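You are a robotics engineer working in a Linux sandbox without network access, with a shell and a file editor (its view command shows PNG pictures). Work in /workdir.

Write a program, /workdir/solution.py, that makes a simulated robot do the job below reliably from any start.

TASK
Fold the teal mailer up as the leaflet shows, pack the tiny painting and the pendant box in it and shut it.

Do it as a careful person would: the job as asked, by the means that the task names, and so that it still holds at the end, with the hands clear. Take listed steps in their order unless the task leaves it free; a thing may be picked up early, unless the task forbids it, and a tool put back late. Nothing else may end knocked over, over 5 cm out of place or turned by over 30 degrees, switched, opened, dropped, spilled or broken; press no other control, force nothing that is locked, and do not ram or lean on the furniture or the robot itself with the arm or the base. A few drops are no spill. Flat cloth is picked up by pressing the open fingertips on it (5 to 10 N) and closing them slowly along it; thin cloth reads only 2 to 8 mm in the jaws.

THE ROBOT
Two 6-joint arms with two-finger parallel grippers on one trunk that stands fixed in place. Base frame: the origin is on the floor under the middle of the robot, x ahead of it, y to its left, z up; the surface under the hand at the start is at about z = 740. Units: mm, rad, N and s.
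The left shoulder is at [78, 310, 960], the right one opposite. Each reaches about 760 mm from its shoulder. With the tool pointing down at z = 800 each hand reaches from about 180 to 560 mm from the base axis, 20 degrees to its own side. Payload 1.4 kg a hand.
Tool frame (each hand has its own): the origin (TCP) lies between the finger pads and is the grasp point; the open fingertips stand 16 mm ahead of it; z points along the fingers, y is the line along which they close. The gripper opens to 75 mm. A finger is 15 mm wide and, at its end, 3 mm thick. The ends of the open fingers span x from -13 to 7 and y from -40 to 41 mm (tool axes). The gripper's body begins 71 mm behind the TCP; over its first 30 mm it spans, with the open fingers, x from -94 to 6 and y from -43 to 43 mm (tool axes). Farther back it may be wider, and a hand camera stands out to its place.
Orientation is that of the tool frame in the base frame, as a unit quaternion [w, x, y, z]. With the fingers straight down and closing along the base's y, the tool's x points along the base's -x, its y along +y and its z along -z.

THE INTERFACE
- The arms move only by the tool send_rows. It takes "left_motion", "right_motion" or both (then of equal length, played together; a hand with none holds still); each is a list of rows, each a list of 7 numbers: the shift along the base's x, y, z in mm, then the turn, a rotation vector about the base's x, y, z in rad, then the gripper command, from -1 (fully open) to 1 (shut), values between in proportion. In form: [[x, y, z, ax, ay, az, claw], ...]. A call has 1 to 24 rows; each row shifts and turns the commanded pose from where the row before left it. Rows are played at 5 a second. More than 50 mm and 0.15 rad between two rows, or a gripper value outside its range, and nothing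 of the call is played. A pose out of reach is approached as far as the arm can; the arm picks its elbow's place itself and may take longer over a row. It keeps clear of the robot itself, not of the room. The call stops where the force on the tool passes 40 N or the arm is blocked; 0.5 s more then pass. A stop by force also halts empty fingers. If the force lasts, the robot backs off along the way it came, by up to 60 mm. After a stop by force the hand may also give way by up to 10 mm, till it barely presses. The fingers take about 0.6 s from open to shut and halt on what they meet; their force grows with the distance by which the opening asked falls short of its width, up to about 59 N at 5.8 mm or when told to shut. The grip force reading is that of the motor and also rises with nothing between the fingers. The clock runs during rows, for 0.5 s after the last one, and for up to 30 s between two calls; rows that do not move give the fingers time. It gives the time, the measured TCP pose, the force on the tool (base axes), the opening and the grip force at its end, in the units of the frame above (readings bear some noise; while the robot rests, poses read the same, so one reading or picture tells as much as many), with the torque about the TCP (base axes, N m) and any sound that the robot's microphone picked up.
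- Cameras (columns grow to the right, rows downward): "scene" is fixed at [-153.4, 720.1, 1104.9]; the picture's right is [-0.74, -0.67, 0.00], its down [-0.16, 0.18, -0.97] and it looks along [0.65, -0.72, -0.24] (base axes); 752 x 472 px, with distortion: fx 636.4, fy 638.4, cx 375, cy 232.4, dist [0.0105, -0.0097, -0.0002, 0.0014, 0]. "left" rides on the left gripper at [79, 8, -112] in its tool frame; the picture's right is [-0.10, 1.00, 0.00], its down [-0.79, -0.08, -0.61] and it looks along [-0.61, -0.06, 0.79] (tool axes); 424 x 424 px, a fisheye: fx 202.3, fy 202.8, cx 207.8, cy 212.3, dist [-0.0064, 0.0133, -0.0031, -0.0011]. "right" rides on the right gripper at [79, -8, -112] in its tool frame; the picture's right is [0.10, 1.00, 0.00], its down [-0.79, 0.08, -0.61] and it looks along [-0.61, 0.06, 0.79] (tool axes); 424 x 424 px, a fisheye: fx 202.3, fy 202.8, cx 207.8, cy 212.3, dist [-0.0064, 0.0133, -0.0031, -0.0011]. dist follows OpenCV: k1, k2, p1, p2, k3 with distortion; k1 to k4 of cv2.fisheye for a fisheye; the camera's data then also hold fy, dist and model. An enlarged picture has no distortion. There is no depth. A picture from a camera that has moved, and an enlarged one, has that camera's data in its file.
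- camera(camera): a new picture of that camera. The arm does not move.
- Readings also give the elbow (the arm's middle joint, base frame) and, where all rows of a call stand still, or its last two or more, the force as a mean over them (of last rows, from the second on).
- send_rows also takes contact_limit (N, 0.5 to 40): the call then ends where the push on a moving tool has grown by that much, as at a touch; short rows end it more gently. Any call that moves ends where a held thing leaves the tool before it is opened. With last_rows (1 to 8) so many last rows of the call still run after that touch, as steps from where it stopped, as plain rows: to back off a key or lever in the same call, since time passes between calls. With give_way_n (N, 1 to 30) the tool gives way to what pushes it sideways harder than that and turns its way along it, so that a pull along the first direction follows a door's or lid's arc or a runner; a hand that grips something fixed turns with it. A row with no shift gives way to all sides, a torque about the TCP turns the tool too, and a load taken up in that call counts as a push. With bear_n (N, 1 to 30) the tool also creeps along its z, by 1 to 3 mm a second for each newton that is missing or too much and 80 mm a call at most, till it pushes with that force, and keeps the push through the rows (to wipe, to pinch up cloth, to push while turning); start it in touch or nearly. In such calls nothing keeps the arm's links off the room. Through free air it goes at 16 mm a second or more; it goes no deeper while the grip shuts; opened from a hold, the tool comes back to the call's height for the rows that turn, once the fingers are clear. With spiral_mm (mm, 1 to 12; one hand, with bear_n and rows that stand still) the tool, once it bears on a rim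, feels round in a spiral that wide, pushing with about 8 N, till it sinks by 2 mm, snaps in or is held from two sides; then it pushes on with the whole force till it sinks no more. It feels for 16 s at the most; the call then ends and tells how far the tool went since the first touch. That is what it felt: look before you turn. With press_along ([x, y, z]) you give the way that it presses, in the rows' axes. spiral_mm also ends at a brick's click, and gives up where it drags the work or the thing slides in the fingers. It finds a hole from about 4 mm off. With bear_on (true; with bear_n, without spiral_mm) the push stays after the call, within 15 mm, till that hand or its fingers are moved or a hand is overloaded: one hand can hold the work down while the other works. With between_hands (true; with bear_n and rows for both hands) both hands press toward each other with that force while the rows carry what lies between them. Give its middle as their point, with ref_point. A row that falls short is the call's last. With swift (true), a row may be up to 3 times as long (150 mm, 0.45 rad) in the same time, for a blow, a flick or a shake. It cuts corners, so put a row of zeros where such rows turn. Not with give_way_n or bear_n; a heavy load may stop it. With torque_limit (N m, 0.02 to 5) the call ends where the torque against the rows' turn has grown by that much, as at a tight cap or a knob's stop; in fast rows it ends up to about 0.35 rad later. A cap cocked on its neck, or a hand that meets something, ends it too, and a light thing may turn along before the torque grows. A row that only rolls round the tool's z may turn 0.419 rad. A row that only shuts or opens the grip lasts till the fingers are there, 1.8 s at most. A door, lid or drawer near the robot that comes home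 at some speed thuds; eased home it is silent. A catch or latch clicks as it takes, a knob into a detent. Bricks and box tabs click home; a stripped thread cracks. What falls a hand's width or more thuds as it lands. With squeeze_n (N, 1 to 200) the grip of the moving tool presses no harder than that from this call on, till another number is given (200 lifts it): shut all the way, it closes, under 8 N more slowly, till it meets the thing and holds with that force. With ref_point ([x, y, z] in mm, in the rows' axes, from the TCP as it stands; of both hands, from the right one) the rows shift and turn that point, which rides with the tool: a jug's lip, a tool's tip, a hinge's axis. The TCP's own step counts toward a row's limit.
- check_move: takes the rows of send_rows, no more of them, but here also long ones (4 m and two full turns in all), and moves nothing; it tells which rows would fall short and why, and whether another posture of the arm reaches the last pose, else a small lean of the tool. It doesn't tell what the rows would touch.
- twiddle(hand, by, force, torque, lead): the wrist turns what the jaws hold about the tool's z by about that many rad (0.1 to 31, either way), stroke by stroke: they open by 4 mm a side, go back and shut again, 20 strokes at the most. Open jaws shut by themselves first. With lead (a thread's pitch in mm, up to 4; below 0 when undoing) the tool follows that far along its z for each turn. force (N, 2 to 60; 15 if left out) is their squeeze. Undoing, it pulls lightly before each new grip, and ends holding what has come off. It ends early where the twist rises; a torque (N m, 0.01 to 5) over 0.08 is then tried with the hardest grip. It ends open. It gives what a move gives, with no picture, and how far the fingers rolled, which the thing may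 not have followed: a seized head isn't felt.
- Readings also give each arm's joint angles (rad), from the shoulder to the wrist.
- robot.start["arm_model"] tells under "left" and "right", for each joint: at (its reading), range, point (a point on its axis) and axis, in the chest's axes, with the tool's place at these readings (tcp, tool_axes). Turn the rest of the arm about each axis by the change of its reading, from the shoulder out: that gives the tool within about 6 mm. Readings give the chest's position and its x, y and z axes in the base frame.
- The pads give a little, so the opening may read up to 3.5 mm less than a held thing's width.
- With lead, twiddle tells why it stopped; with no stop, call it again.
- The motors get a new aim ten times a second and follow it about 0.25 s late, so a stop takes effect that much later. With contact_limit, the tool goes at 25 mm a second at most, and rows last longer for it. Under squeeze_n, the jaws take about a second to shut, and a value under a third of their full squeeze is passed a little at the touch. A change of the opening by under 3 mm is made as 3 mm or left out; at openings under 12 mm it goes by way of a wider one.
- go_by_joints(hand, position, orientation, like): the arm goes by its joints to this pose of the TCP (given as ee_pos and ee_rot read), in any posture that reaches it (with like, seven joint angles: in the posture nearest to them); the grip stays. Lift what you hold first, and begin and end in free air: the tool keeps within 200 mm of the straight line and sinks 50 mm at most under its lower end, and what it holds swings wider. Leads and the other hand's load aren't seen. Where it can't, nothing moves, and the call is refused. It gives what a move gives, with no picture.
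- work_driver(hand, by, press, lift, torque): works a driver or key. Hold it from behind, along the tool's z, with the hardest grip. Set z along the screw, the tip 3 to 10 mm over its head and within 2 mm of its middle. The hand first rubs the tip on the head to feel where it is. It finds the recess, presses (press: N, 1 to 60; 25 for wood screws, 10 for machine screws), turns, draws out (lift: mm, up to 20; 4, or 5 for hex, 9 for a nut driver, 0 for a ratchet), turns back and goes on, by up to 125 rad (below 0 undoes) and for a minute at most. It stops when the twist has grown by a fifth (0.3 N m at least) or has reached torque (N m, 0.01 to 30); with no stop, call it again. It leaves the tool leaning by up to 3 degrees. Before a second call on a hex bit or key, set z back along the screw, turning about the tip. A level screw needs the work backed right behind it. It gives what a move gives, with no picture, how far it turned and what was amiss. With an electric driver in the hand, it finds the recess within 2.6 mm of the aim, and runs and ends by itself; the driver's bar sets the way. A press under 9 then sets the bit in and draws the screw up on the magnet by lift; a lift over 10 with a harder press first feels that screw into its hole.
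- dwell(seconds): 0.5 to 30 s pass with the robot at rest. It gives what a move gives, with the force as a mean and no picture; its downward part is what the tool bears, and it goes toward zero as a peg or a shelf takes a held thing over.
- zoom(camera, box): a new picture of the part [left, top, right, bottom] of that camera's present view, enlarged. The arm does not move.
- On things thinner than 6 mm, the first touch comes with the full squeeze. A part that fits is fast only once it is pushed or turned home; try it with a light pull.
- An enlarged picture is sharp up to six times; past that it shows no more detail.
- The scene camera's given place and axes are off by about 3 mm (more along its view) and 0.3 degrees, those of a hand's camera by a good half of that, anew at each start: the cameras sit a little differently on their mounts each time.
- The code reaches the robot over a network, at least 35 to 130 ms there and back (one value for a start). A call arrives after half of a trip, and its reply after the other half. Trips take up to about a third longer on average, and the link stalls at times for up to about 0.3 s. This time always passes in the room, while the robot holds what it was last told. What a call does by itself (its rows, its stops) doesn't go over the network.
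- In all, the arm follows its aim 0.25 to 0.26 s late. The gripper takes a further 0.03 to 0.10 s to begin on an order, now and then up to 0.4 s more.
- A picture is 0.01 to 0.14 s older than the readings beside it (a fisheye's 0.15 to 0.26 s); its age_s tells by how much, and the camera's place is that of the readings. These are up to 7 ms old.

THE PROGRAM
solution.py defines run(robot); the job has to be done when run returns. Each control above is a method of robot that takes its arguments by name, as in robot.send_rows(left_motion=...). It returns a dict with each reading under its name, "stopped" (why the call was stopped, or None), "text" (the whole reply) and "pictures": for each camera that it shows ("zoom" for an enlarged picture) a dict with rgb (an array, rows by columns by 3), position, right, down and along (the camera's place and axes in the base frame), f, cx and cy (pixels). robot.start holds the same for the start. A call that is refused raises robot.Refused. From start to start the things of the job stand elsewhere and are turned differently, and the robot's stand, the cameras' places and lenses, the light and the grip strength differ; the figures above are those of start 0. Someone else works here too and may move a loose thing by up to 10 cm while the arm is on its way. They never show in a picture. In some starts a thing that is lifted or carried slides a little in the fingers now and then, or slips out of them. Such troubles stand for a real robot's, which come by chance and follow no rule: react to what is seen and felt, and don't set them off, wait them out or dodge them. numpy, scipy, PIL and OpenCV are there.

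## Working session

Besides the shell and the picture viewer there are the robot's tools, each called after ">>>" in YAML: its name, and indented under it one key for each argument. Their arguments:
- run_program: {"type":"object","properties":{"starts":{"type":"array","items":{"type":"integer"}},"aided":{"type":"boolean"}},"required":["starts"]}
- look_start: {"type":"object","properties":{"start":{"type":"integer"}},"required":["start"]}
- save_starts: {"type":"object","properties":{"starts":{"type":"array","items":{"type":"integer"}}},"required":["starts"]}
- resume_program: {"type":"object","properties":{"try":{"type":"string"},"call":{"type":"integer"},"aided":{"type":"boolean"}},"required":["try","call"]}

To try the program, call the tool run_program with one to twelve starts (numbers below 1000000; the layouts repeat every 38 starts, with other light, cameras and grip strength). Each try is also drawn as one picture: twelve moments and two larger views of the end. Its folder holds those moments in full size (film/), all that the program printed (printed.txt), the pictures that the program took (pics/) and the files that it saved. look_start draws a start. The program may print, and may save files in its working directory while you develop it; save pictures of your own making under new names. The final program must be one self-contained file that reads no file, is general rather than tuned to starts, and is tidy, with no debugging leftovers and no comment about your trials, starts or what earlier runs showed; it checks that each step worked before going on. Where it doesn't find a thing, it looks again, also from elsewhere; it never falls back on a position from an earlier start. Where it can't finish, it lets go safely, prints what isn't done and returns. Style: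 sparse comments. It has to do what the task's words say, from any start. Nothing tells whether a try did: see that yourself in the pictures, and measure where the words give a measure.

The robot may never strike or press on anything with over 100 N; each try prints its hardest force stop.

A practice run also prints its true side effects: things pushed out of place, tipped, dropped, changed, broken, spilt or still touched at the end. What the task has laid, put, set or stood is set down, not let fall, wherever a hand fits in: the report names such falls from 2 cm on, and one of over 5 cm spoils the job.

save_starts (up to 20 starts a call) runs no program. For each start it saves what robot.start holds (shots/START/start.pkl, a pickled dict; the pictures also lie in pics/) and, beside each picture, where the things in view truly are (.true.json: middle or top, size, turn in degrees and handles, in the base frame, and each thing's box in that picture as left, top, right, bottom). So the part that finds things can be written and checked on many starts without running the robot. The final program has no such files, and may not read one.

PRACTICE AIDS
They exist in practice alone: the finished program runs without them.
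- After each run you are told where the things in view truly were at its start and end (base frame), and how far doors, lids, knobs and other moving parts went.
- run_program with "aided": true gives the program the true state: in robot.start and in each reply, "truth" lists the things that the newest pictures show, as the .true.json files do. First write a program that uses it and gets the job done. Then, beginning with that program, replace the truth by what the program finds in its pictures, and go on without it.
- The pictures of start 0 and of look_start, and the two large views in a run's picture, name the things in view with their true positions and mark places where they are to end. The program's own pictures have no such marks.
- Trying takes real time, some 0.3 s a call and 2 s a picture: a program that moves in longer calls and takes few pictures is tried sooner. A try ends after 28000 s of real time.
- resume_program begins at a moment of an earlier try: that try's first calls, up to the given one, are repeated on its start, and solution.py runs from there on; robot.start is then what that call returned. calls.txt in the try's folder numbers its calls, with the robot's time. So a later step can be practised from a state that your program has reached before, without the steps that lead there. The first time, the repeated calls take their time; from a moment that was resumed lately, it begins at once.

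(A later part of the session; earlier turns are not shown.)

```bash
cd /workdir; for f in kin cam box model track motion lab harness; do echo "=== $f"; cat dev/$f.py; done
```

```text
=== kin
import numpy as np
LIM=np.array([[-2.583,3.019],[-1.536,2.059],[0.035,3.054],[-1.536,1.536],[0.035,3.107],[-2.059,2.059]])
SIDE={'left':1.,'right':-1.}
def rx(a): c,s=np.cos(a),np.sin(a); return np.array([[1,0,0],[0,c,-s],[0,s,c]])
def ry(a): c,s=np.cos(a),np.sin(a); return np.array([[c,0,s],[0,1,0],[-s,0,c]])
def rz(a): c,s=np.cos(a),np.sin(a); return np.array([[c,-s,0],[s,c,0],[0,0,1]])
DOWN=np.diag([-1.,1,-1])
def chain(h,q):
    s=SIDE[h]; R=rz(-s*q[0]); sh=np.array([60,300*s,960.])+R@[20,0,0]
    R=R@ry(q[1]); el=sh+R@[0,0,264]
    R=R@ry(q[2]-np.pi/2); w4=el+R@[245,0,60]
    R4=R@ry(q[3]-np.pi/2); W=w4+R4@[0,0,-74]
    R=R4@rx(s*(q[4]-np.pi/2))@rz(s*q[5])@DOWN
    return sh,el,w4,W,R4,W+R@[44,0,166.3],R
def fk(h,q): return chain(h,q)[-2:]
def ik(h,p,R):
    """joint angles and the smallest margin to a limit (rad; negative: out of reach)"""
    s=SIDE[h]; W=np.asarray(p,float)-R@[44,0,166.3]-[60,300*s,960]
    a=np.arctan2(W[1],W[0]); M=rz(-a)@R@DOWN; z=M[:,2]
    roll=-np.arcsin(np.clip(z[1],-1,1)); pitch=np.arctan2(z[0],z[2])
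    N=(ry(pitch)@rx(roll)).T@M; spin=np.arctan2(N[1,0],N[0,0])
    x=np.hypot(W[0],W[1])-20+74*np.sin(pitch); zz=W[2]+74*np.cos(pitch)
    L1,L2=264.,np.hypot(245,60); d=np.hypot(x,zz); c=(d*d-L1*L1-L2*L2)/(2*L1*L2)
    e=np.arccos(np.clip(c,-1,1)); q2=np.arctan2(x,zz)-np.arctan2(L2*np.sin(e),L1+L2*np.cos(e))
    q3=e+np.arctan2(60,245); q=np.array([-s*a,q2,q3,pitch+np.pi-q2-q3,np.pi/2+s*roll,s*spin])
    m=min(np.min(q-LIM[:,0]),np.min(LIM[:,1]-q),(L1+L2-d)/100)
    return q,m
def joints(r,h): return np.delete(np.array(r[h+'_joint angles'],float),2)
=== cam
import numpy as np, cv2, json
from PIL import Image
def load(path):
    p=json.load(open(path.replace('.png','.json')))
    p={k:(np.array(v) if isinstance(v,list) else v) for k,v in p.items()}
    p['rgb']=np.array(Image.open(path).convert('RGB')); return p
def camR(p):
    R=np.stack([p['right'],p['down'],p['along']],1).astype(float)
    u,_,vt=np.linalg.svd(R); return u@vt
def lens(p,X):
    """camera-frame points -> pixels"""
    X=np.asarray(X,float); x,y,z=X[...,0],X[...,1],X[...,2]
    fx=p['f']; fy=p.get('fy',fx); m=p.get('model')
    if m=='fisheye':
        r=np.hypot(x,y)+1e-12; t=np.arctan2(r,z); k=p['dist']; t2=t*t
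        s=t*(1+t2*(k[0]+t2*(k[1]+t2*(k[2]+t2*k[3]))))/r
        a,b=x*s,y*s
    else:
        z=np.maximum(z,1e-6); a,b=x/z,y/z
        if m=='radial':
            k1,k2,p1,p2,k3=p['dist']; r2=np.minimum(a*a+b*b,2.0); s=1+r2*(k1+r2*(k2+r2*k3))
            a,b=a*s+2*p1*a*b+p2*(r2+2*a*a), b*s+p1*(r2+2*b*b)+2*p2*a*b
    return np.stack([fx*a+p['cx'],fy*b+p['cy']],-1)
def project(p,P):
    return lens(p,(np.asarray(P,float)-p['position'])@camR(p))
def rectify(p,c,yaw,ur,vr,res,z=743.):
    u=np.arange(ur[0],ur[1],res); v=np.arange(vr[1],vr[0],-res); U,V=np.meshgrid(u,v)
    a=np.radians(yaw); P=np.stack([c[0]+U*np.cos(a)-V*np.sin(a),c[1]+U*np.sin(a)+V*np.cos(a),np.full_like(U,z)],-1)
    q=project(p,P).astype(np.float32)
    return cv2.remap(p['rgb'],q[...,0],q[...,1],cv2.INTER_CUBIC)
=== box
import numpy as np
from scipy.spatial.transform import Rotation as Rot
def arc(c,r,a0,a1,n): return [(c[0]+r*np.cos(a),c[1]+r*np.sin(a)) for a in np.radians(np.linspace(a0,a1,n))]
def sym(P): return P+[(-u,v) for u,v in P[::-1]]
# name: parent, point on the hinge, outward direction, outline
PANELS={'base':(None,(0,0),(0,0),sym([(88.3,-54),(88.3,54)])),
 'front':('base',(0,-54),(0,-1),sym([(85,-113),(85,-54)])),
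 'back':('base',(0,54),(0,1),sym([(85,54),(85,113)])),
 'lid':('back',(0,113),(0,1),sym([(77.5,113),(77.5,217.5)])),
 'tuck':('lid',(0,217.5),(0,1),sym([(72.5,217.5)]+arc((50.5,248.3),22,0,90,4)))}
for s,n in((1,'R'),(-1,'L')):
    m=lambda P:[(s*u,v) for u,v in P]
    ear=[(85,57.3),(131.7,57.3),(134.7,60.5),(134.7,95.2),(110,109.3),(85,111)]
    PANELS['fear'+n]=('front',(s*85,0),(s,0),m([(u,-v) for u,v in ear]))
    PANELS['bear'+n]=('back',(s*85,0),(s,0),m(ear))
    PANELS['outer'+n]=('base',(s*88.3,0),(s,0),m([(88.3,-55),(147.3,-55),(147.3,55),(88.3,55)]))
    PANELS['top'+n]=('outer'+n,(s*147.3,0),(s,0),m([(147.3,-51.5),(154,-51.5),(154,51.5),(147.3,51.5)]))
    PANELS['inner'+n]=('top'+n,(s*154,0),(s,0),m([(154,-51.5),(211,-48),(211,48),(154,51.5)]))
    PANELS['wing'+n]=('lid',(s*77,0),(s,0),m([(77,114.5),(96.7,124.3),(108.3,135),(118.3,147.7),(126,160.7),(126,193.3),(77,210.7)]))
TRUE={'front wall':'front','back wall':'back','lid':'lid','tuck flap':'tuck'}
for w,n in(('right','R'),('left','L')):
    TRUE.update({w+' front ear':'fear'+n,w+' back ear':'bear'+n,w+' outer wall':'outer'+n,w+' wall top':'top'+n,w+' inner wall':'inner'+n,w+' lid wing':'wing'+n})
def frames(A):
    T={}
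    for n,(par,pt,d,_) in PANELS.items():
        if par is None: T[n]=(np.eye(3),np.zeros(3)); continue
        R=Rot.from_rotvec(np.radians(A.get(n,0))*np.array([d[1],-d[0],0.])).as_matrix(); o=np.array([*pt,1.5]); R0,t0=T[par]
        T[n]=(R0@R,R0@(o-R@o)+t0)
    return T
def spot(A,name,u,v,z=1.5):
    R,t=frames(A)[name]; return R@[u,v,z]+t
=== model
import numpy as np
def arc(c,r,a0,a1,n): return [(c[0]+r*np.cos(a),c[1]+r*np.sin(a)) for a in np.radians(np.linspace(a0,a1,n))]
HALF_OUTLINE=(arc((0,-113),10.5,90,0,5)+[(85.5,-113),(85.5,-111),(110,-109.3),(134.7,-95.2),(134.7,-60.5),(131.7,-57.3)],
  [(134.7,-55),(148,-55),(148,-51.5),(211,-48),(211,48),(148,51.5),(148,55),(134.7,55)],
  [(131.7,57.3),(134.7,60.5),(134.7,95.2),(110,109.3),(90,110.7)],
  [(86,117.8),(96.7,124.3),(108.3,135),(118.3,147.7),(126,160.7),(126,193.3),(77.5,210.7),(77.5,217.5),(72.5,217.5)]+arc((50.5,248.3),22,0,90,7)+[(0,270.3)])
def outline(step=4.):
    P,N=[],[]
    for poly in HALF_OUTLINE:
        poly=np.array(poly,float)
        for a,b in zip(poly[:-1],poly[1:]):
            L=np.linalg.norm(b-a); t=(b-a)/L
            if L<6 and np.abs(t).max()>0.995: continue
            n=max(1,int(L/step))
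            for k in (np.arange(n)+.5)/n:
                p=a+k*(b-a)
                if p[0]>210 and 16<abs(p[1])<41: continue
                for s in(1,-1): P.append([s*p[0],p[1],1.5]); N.append([s*t[1],-t[0],0])
    return np.array(P),np.array(N)
=== track
import numpy as np, cv2
from scipy.ndimage import map_coordinates
from scipy.optimize import least_squares
from scipy.spatial.transform import Rotation as Rot
from cam import *; import model, kin
def rv(v): return Rot.from_rotvec(np.asarray(v,float)).as_matrix()
def tealness(rgb):
    f=rgb.astype(np.float32); s=0.65*f[...,1]+0.35*f[...,2]-0.85*f[...,0]
    return np.maximum(s,0)
def hand_mask(p,h,width):
    """pixels hidden by the gripper"""
    s=kin.SIDE[h]; m=np.zeros(p['rgb'].shape[:2],np.uint8)
    Rc=np.array([[-0.10*s,0.995,0],[-0.79,-0.08*s,-0.61],[-0.61,-0.06*s,0.79]]).T; c=np.array([79,8*s,-112.])
    w=width/2
    parts=[[(x,sy*(w+y),z) for x,y,z in [(9,-2,18),(9,6,18),(-9,-2,18),(-9,6,18),(10,-2,-70),(10,30,-70),(10,30,-50),(-95,-2,-60),(-95,30,-60)]] for sy in(1,-1)]
    parts.append([(x,y,z) for x in(12,-100) for y in(-w-32,w+32,-52,52) for z in(-62,-100)])
    parts.append([(x,y,z) for x in(-10,-80) for y in(-36,36) for z in(-90,-200)])
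    for P in parts:
        P=np.array(P,float); P=np.concatenate([P]+[(P[:,None]*t+P[None]*(1-t)).reshape(-1,3) for t in(.25,.5)])
        cv2.fillConvexPoly(m,cv2.convexHull(lens(p,(P-c)@Rc).astype(np.int32)),1)
    yy,xx=np.indices(m.shape); m[np.hypot(xx-p['cx'],yy-p['cy'])>216]=1
    return m
def find_edges(S,mask,q,n,rad):
    t=np.arange(-rad-3,rad+3.01,0.5); X=q[:,None]+t[None,:,None]*n[:,None]
    v=map_coordinates(S,[X[...,1],X[...,0]],order=1,cval=0)
    bad=map_coordinates(mask,[X[...,1],X[...,0]],order=0,cval=1)>0
    inn=(v[:,0:-12]+v[:,1:-11]+v[:,2:-10])/3; out=(v[:,10:-2]+v[:,11:-1]+v[:,12:])/3
    tt=t[6:-6]; ok=(inn>12)&(out<0.3*inn)&~bad[:,:-12]&~bad[:,12:]&~bad[:,6:-6]
    sc=np.where(ok,(v[:,4:-8]-v[:,8:-4])/(inn+5)*(1-0.3*np.abs(tt)/rad),0)
    k=sc.argmax(1); i=np.arange(len(q)); good=sc[i,k]>0.3
    seg=v[i[:,None],k[:,None]+np.arange(13)]; a=inn[i,k][:,None]; b=out[i,k][:,None]
    fr=np.clip((seg[:,2:11]-b)/(a-b+1e-6),0,1.15).sum(1)*0.5
    return tt[k]-2.25+fr,good
def fit_cam(p,mask,P,N,R0,c0,radii=(25,16,10,6,4,3)):
    S=cv2.GaussianBlur(tealness(p['rgb']),(0,0),0.6); R,c=R0,c0
    for rad in radii:
        q=lens(p,(P-c)@R); tg=lens(p,(P+np.cross([0,0,1],N)-c)@R)-q; n=np.stack([tg[:,1],-tg[:,0]],1); n/=np.linalg.norm(n,axis=1)[:,None]
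        n*=np.sign(((lens(p,(P+N-c)@R)-q)*n).sum(1))[:,None]
        d,g=find_edges(S,mask,q,n,rad)
        if g.sum()<20: return None
        tq=(q+d[:,None]*n)[g]; nn=n[g]; PP=P[g]
        f=lambda x: np.r_[((lens(p,(PP-c0-x[3:])@(rv(x[:3])@R0))-tq)*nn).sum(1),x[:3]/0.1*rad/3,x[3:]/20*rad/3]
        sol=least_squares(f,np.r_[Rot.from_matrix(R@R0.T).as_rotvec(),c-c0],loss='cauchy',f_scale=max(0.5,rad/5),x_scale=[.01]*3+[2]*3)
        R=rv(sol.x[:3])@R0; c=c0+sol.x[3:]
    res=sol.fun[:-6]
    return R,c,(PP,tq,nn,res)
=== motion
import numpy as np, pickle, sys
from scipy.spatial.transform import Rotation as Rot
import kin
from kin import fk, ik, SIDE, DOWN
from cam import *
np.set_printoptions(precision=1,suppress=True,linewidth=170)
HANDS=('left','right')
def rv(v): return Rot.from_rotvec(np.asarray(v,float)).as_matrix()
def Rz(d): return kin.rz(np.radians(d))
def Ry(d): return kin.ry(np.radians(d))
def Rx(d): return kin.rx(np.radians(d))
def logR(R): return Rot.from_matrix(R).as_rotvec()
def q2R(q): return Rot.from_quat([q[1],q[2],q[3],q[0]]).as_matrix()
def unit(v): v=np.asarray(v,float); return v/np.linalg.norm(v)
LOG=None
def log(*a):
    global LOG
    if LOG is None: LOG=open('log.txt','w')
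    print(*a,file=LOG,flush=True)
def jac(h,q):
    p,R=fk(h,q); J=np.zeros((6,6))
    for i in range(6):
        d=np.zeros(6); d[i]=1e-5; p2,R2=fk(h,q+d); J[:3,i]=(p2-p)/1e-5; J[3:,i]=logR(R2@R.T)/1e-5
    return J
KP=np.array([80,80,80,10,10,10.])
def band(h,q):
    sh,el,w4,W,R4,p,R=kin.chain(h,q); reach=np.hypot(*(W-sh)[:2])
    return np.radians([0.45,np.clip(1.05+(reach-265)*0.0031,0.7,1.8),0.85,0.6,0.75,0.68])
class Arm:
    def __init__(s,h,r):
        s.h=h; s.off=np.zeros(6); s.q=kin.joints(r,h); s.sent=(np.array(r[h+'_ee_pos'],float),q2R(r[h+'_ee_rot']))
        s.way=np.zeros(6); s.bias=np.radians([0,-0.1,-0.3,0,0,0]); s.aim=s.q.copy(); s.width=r[h+'_gripper_width']; s.force=np.zeros(3); s.w=s.width
    def offset(s): return s.off+np.radians([-0.23,0,0,0,0,0])*s.way
    def pose(s): return fk(s.h,s.q+s.offset())
    def goal(s): return fk(s.h,s.aim+s.off)
    def command(s,aim,force):
        d=aim-s.aim; s.way=np.clip(s.way+d/np.radians(0.12),-1,1); s.aim=aim
        q=aim+s.bias+s.way*(band(s.h,aim)+np.radians([0.23,0,0,0,0,0]))
        if np.any(force): q=q+jac(s.h,aim)[:3].T@force/1000/KP
        return q
    def row(s,q,width):
        p,R=fk(s.h,q); p0,R0=s.sent; s.sent=(p,R); s.qc=q
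        return [*(p-p0),*logR(R@R0.T),np.clip(1-2*width/75,-1,1)]
class Bot:
    def __init__(s,robot):
        s.robot=robot; s.r=robot.start; s.arm={h:Arm(h,s.r) for h in HANDS}; s.calls=0; s.trace=[]
    def take(s,r):
        s.r=r; s.calls+=1
        for h,a in s.arm.items(): a.q=kin.joints(r,h); a.width=r[h+'_gripper_width']
    legacy=0
    def send(s,rows,depth=0,**kw):
        n=len(next(iter(rows.values()))); out={h:[] for h in rows}
        for i in range(n):
            k=int(max(max(np.linalg.norm(R[i][:3])/49,np.linalg.norm(R[i][3:6])/0.148) for R in rows.values()))+1
            for h,R in rows.items(): out[h]+=[[float(x/k) for x in R[i][:6]]+[float(R[i][6])]]*k
        n=len(next(iter(out.values())))
        for i in range(0,n,24):
            s.take(s.robot.send_rows(**{h+'_motion':R[i:i+24] for h,R in out.items()},**kw))
            for l in s.r.get('text','').splitlines():
                if l.strip() and not l.startswith(('stops so far','time','left_','right_','chest','left joints','right joints')): log(s.robot.n,'TEXT',l[:170])
                for h in rows:
                    if l.startswith(h+' hand out of reach') and i+24>=n: a=s.arm[h]; a.sent=fk(h,a.q+a.qc-a.aim)
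            if s.r['stopped']:
                log('STOP',s.r['stopped'])
                for h,a in s.arm.items():
                    a.sent=fk(h,a.q)
                    if s.robot.n<=s.legacy and h in rows: a.aim=a.q.copy(); a.way[:]=0
                if s.robot.n>s.legacy and 'left the tool' in s.r['stopped'] and depth<2:
                    s.send({h:[a.row(a.qc,a.w)] for h,a in s.arm.items()},depth+1,**kw)
                return False
        return True
    def play(s,paths,**kw):
        """paths: hand -> list of (p, R, width, force), one a row"""
        n=max(len(P) for P in paths.values()); rows={}
        for h,P in paths.items():
            a=s.arm[h]; rows[h]=[]
            for p,R,w,F in list(P)+[P[-1]]*(n-len(P)):
                q,m=ik(h,p,R)
                if m<0.0: raise RuntimeError('out of reach %s %s %s %.2f'%(h,p,np.degrees(q),m))
                a.margin=min(getattr(a,'margin',9),m)
                a.force=np.asarray(F,float); a.w=w; rows[h].append(a.row(a.command(q-a.off,a.force),w))
        return s.send(rows,**kw)
    def line(s,h,p=None,R=None,w=None,F=None,step=25,turn=0.1,n=1,start=None):
        a=s.arm[h]; p0,R0,w0,F0=start or (*a.goal(),a.w,a.force)
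        p=p0 if p is None else np.asarray(p,float); R=R0 if R is None else R; w=w0 if w is None else w; F=np.zeros(3) if F is None else np.asarray(F,float)
        r=logR(R@R0.T); n=int(max(n,np.ceil(np.linalg.norm(p-p0)/step),np.ceil(np.linalg.norm(r)/turn)))
        return [(p0+(p-p0)*t,rv(r*t)@R0,w0+(w-w0)*t,F0+(F-F0)*t) for t in np.arange(1,n+1)/n]
    def arcline(s,h,p,R,w=None,step=35,turn=0.13,n=1):
        a=s.arm[h]; q0=a.aim+a.off; q1,m=ik(h,p,R); w=a.w if w is None else w
        if m<0.01: raise RuntimeError('out of reach %s %s %s %.2f'%(h,p,np.degrees(q1),m))
        P=[fk(h,q0+(q1-q0)*t) for t in np.linspace(0,1,9)]
        n=int(max(n,np.ceil(8*max(max(np.linalg.norm(x[0]-y[0])/step,np.linalg.norm(logR(x[1]@y[1].T))/turn) for x,y in zip(P,P[1:])))))
        return [(*fk(h,q0+(q1-q0)*t),w,np.zeros(3)) for t in np.arange(1,n+1)/n]
    def move(s,h,p=None,R=None,w=None,F=None,step=25,turn=0.1,n=1,**kw):
        return s.play({h:s.line(h,p,R,w,F,step,turn,n)},**kw)
    def settle(s,h,tol=1.0,tries=4):
        a=s.arm[h]
        for _ in range(tries):
            e=a.aim-a.q; J=jac(h,a.q); d=J@e
            if np.linalg.norm(d[:3])<tol and np.linalg.norm(d[3:])<0.015: break
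            act=np.abs(e)*np.maximum(np.linalg.norm(J[:3],axis=0),80)>tol/2
            B=band(h,a.aim); q=a.qc.copy()
            same=np.sign(e)==np.sign(a.way)
            q=np.where(act,np.where(same,a.qc+0.8*e,a.aim+a.bias+np.sign(e)*B*0.9),a.qc); a.way=np.where(act,np.sign(e),a.way)
            s.send({h:[a.row(q,a.w)]})
    def show(s,h,tag='',frame=None):
        a=s.arm[h]; p,R=a.pose(); g,Rg=a.goal()
        log(s.calls,tag,h[0],'p',p if frame is None else frame(p,R),'err',p-g,'rot',np.degrees(logR(R@Rg.T)),'F',np.array(s.r[h+'_wrist_force']),'w',a.width)
    def pic(s,cam):
        r=s.robot.camera(camera=cam); s.calls+=1; s.seen=r; return r['pictures'][cam]
    def zoom_at(s,P,size,cam='scene'):
        p=s.robot.start['pictures'][cam] if 'scene' in s.robot.start['pictures'] else s.pic('scene'); c=project(p,P); d=np.linalg.norm(P-p['position']); w=size/d*p['f']/2
        b=[c[0]-w,c[1]-w*.63,c[0]+w,c[1]+w*.63]; s.calls+=1
        s.seen=s.robot.zoom(camera=cam,box=[int(np.clip(x,0,m)) for x,m in zip(b,(752,472,752,472))]); return s.seen
def angles(r):
    return {t['name'][12:]:t['now'] for t in r.get('truth',[]) if 'now' in t}
def mailer(r):
    for t in r.get('truth',[]):
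        if t['name']=='teal mailer': return t['centre'],t['yaw'],t['tilt']
def hand_zoom(b,h,P,half=36):
    s=SIDE[h]; Rc=np.array([[-0.10*s,0.995,0],[-0.79,-0.08*s,-0.61],[-0.61,-0.06*s,0.79]]).T
    p=dict(f=202.3,fy=202.8,cx=207.8,cy=212.3,model='fisheye',dist=[0,0,0,0])
    q=lens(p,(np.array(P,float)-[79,8*s,-112])@Rc); b.calls+=1
    b.seen=b.robot.zoom(camera=h,box=[int(q[0]-half),int(q[1]-half),int(q[0]+half),int(q[1]+half)]); return b.seen
=== lab
from motion import *
import box
def pose(horn,az=0,tilt=0):
    a=np.radians(az); return rv(np.radians(tilt)*np.array([-np.sin(a),np.cos(a),0]))@Rz(horn)@DOWN
def pol(a): a=np.radians(a); return np.array([np.cos(a),np.sin(a),0])
Z=np.array([0,0,1.])
class Lab:
    def __init__(s,robot):
        s.robot=robot; s.b=Bot(robot); s.A={}; s.snaps=[]; s.tip={h:np.array([0,0,16.]) for h in HANDS}
        c,yaw,_=mailer(robot.start); s.place(c,yaw)
    def place(s,c,yaw): s.c=np.array([c[0],c[1],740.]); s.yaw=yaw; s.B=Rz(yaw)
    def W(s,p): return s.c+s.B@np.asarray(p,float)
    def wp(s,h,p,R,w=0,F=(0,0,0),side=0):
        """side: which finger's inner tip is placed at p (tool y sign), 0 the middle"""
        s.tip[h]=np.array([0,side*w/2,16.]); R=s.B@R
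        return s.W(p)-R@s.tip[h],R,w,s.B@np.asarray(F,float)
    def go(s,h,p,R,w=0,F=(0,0,0),side=0,tag='',**kw):
        ok=s.b.move(h,*s.wp(h,p,R,w,F,side),**kw); s.show(h,tag); return ok
    def swing(s,h,p,R,w=0,side=0):
        s.b.play({h:s.b.arcline(h,*s.wp(h,p,R,w,side=side)[:3])})
    def at(s,h):
        p,R=s.b.arm[h].pose(); return s.B.T@(p+R@s.tip[h]-s.c)
    def show(s,h,tag=''):
        a=s.b.arm[h]; p,R=a.pose(); g,Rg=a.goal()
        log(s.robot.n,tag,h[0],s.at(h),'err',s.B.T@(p+R@s.tip[h]-g-Rg@s.tip[h]),'F',s.B.T@np.array(s.b.r[h+'_wrist_force']),'w',a.width)
    def truth(s,r,tag='',follow=False):
        A={box.TRUE[k]:v for k,v in angles(r).items()}; s.A.update(A); m=mailer(r)
        log(s.robot.n,'   ',tag,m and (m[0],m[1],m[2]),' '.join('%s=%.0f'%(k,v) for k,v in sorted(A.items()) if abs(v)>1.5))
        if follow and m: s.place(m[0],m[1])
        c,B=(np.array([*m[0][:2],740.]),Rz(m[1])) if m else (s.c,s.B)
        s.snaps.append(('%d %s'%(s.robot.n,tag),dict(s.A),{h:(B.T@(a.pose()[0]-c),B.T@a.pose()[1],a.width) for h,a in s.b.arm.items()})); pickle.dump(s.snaps,open('snaps.pkl','wb'))
        return A
    def look(s,tag='',p=(0,30,40),size=480,follow=False):
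        return s.truth(s.b.zoom_at(s.W(p),size),tag,follow)
    def peek(s,h,tag='',follow=False):
        s.b.pic(h); return s.truth(s.b.seen,tag,follow)
def start5(robot):
    L=Lab(robot); b=L.b
    b.arm['right'].off=np.radians([0.53,-0.13,0.38,-0.44,1.56,-2.19]); b.arm['left'].off=np.radians([0.02,0.46,-0.53,1.17,1.21,-1.81])
    return L
=== harness
"""record every call; on resume replay the recorded ones so that the program's state is rebuilt"""
import pickle, json, os, traceback, numpy as np
def read(folder):
    out=[]
    with open(os.path.join(folder,'rec.pkl'),'rb') as f:
        while True:
            try: out.append(pickle.load(f))
            except Exception: return out
class End(BaseException): pass
class Rec:
    def __init__(s,robot,old=None,upto=0,path='rec.pkl'):
        s._r=robot; s._old=old; s._upto=upto; s.n=0; s._f=open(path,'wb') if path else None
        s.start=old[0][2] if old else robot.start; s.Refused=getattr(robot,'Refused',RuntimeError); s._warned=False
        s.last=s.start; s._dump(('start',{},s.start))
    def _dump(s,e):
        if s._f: pickle.dump(e,s._f); s._f.flush()
    def __getattr__(s,name):
        def call(**kw):
            s.n+=1
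            if s.n<=s._upto:
                nm,k0,r=s._old[s.n]
                if nm!=name: raise RuntimeError('replay differs at %d: %s vs %s'%(s.n,nm,name))
                same=set(k0)==set(kw) and all(np.shape(k0[k])==np.shape(kw[k]) and (k0[k]==kw[k] if isinstance(kw[k],str) else np.allclose(k0[k],kw[k],atol=0.05)) for k in kw)
                if not same and not s._warned: s._warned=True; print('replay args differ from call',s.n)
            elif s._r is None: raise End()
            else: r=getattr(s._r,name)(**kw)
            s._dump((name,kw,r)); s.last=r; return r
        return call
def wrap(run):
    def go(robot):
        old,upto=None,0
        if robot.start['time']>0.01:
            c=json.load(open('/workdir/dev/resume.json')); old=read('/workdir/runs/'+c['try']); upto=c['call']
        try: run(Rec(robot,old,upto))
        except SystemExit: pass
        except Exception: print(' | '.join(l.strip()[-90:] for l in traceback.format_exc().splitlines() if l.strip().startswith('File') or not l.startswith(' '))[-700:])
    return go
def offline(run,name,upto=None):
    old=read('/workdir/runs/'+name)
    try: run(Rec(None,old,upto or len(old)-1,None))
    except End: pass
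```

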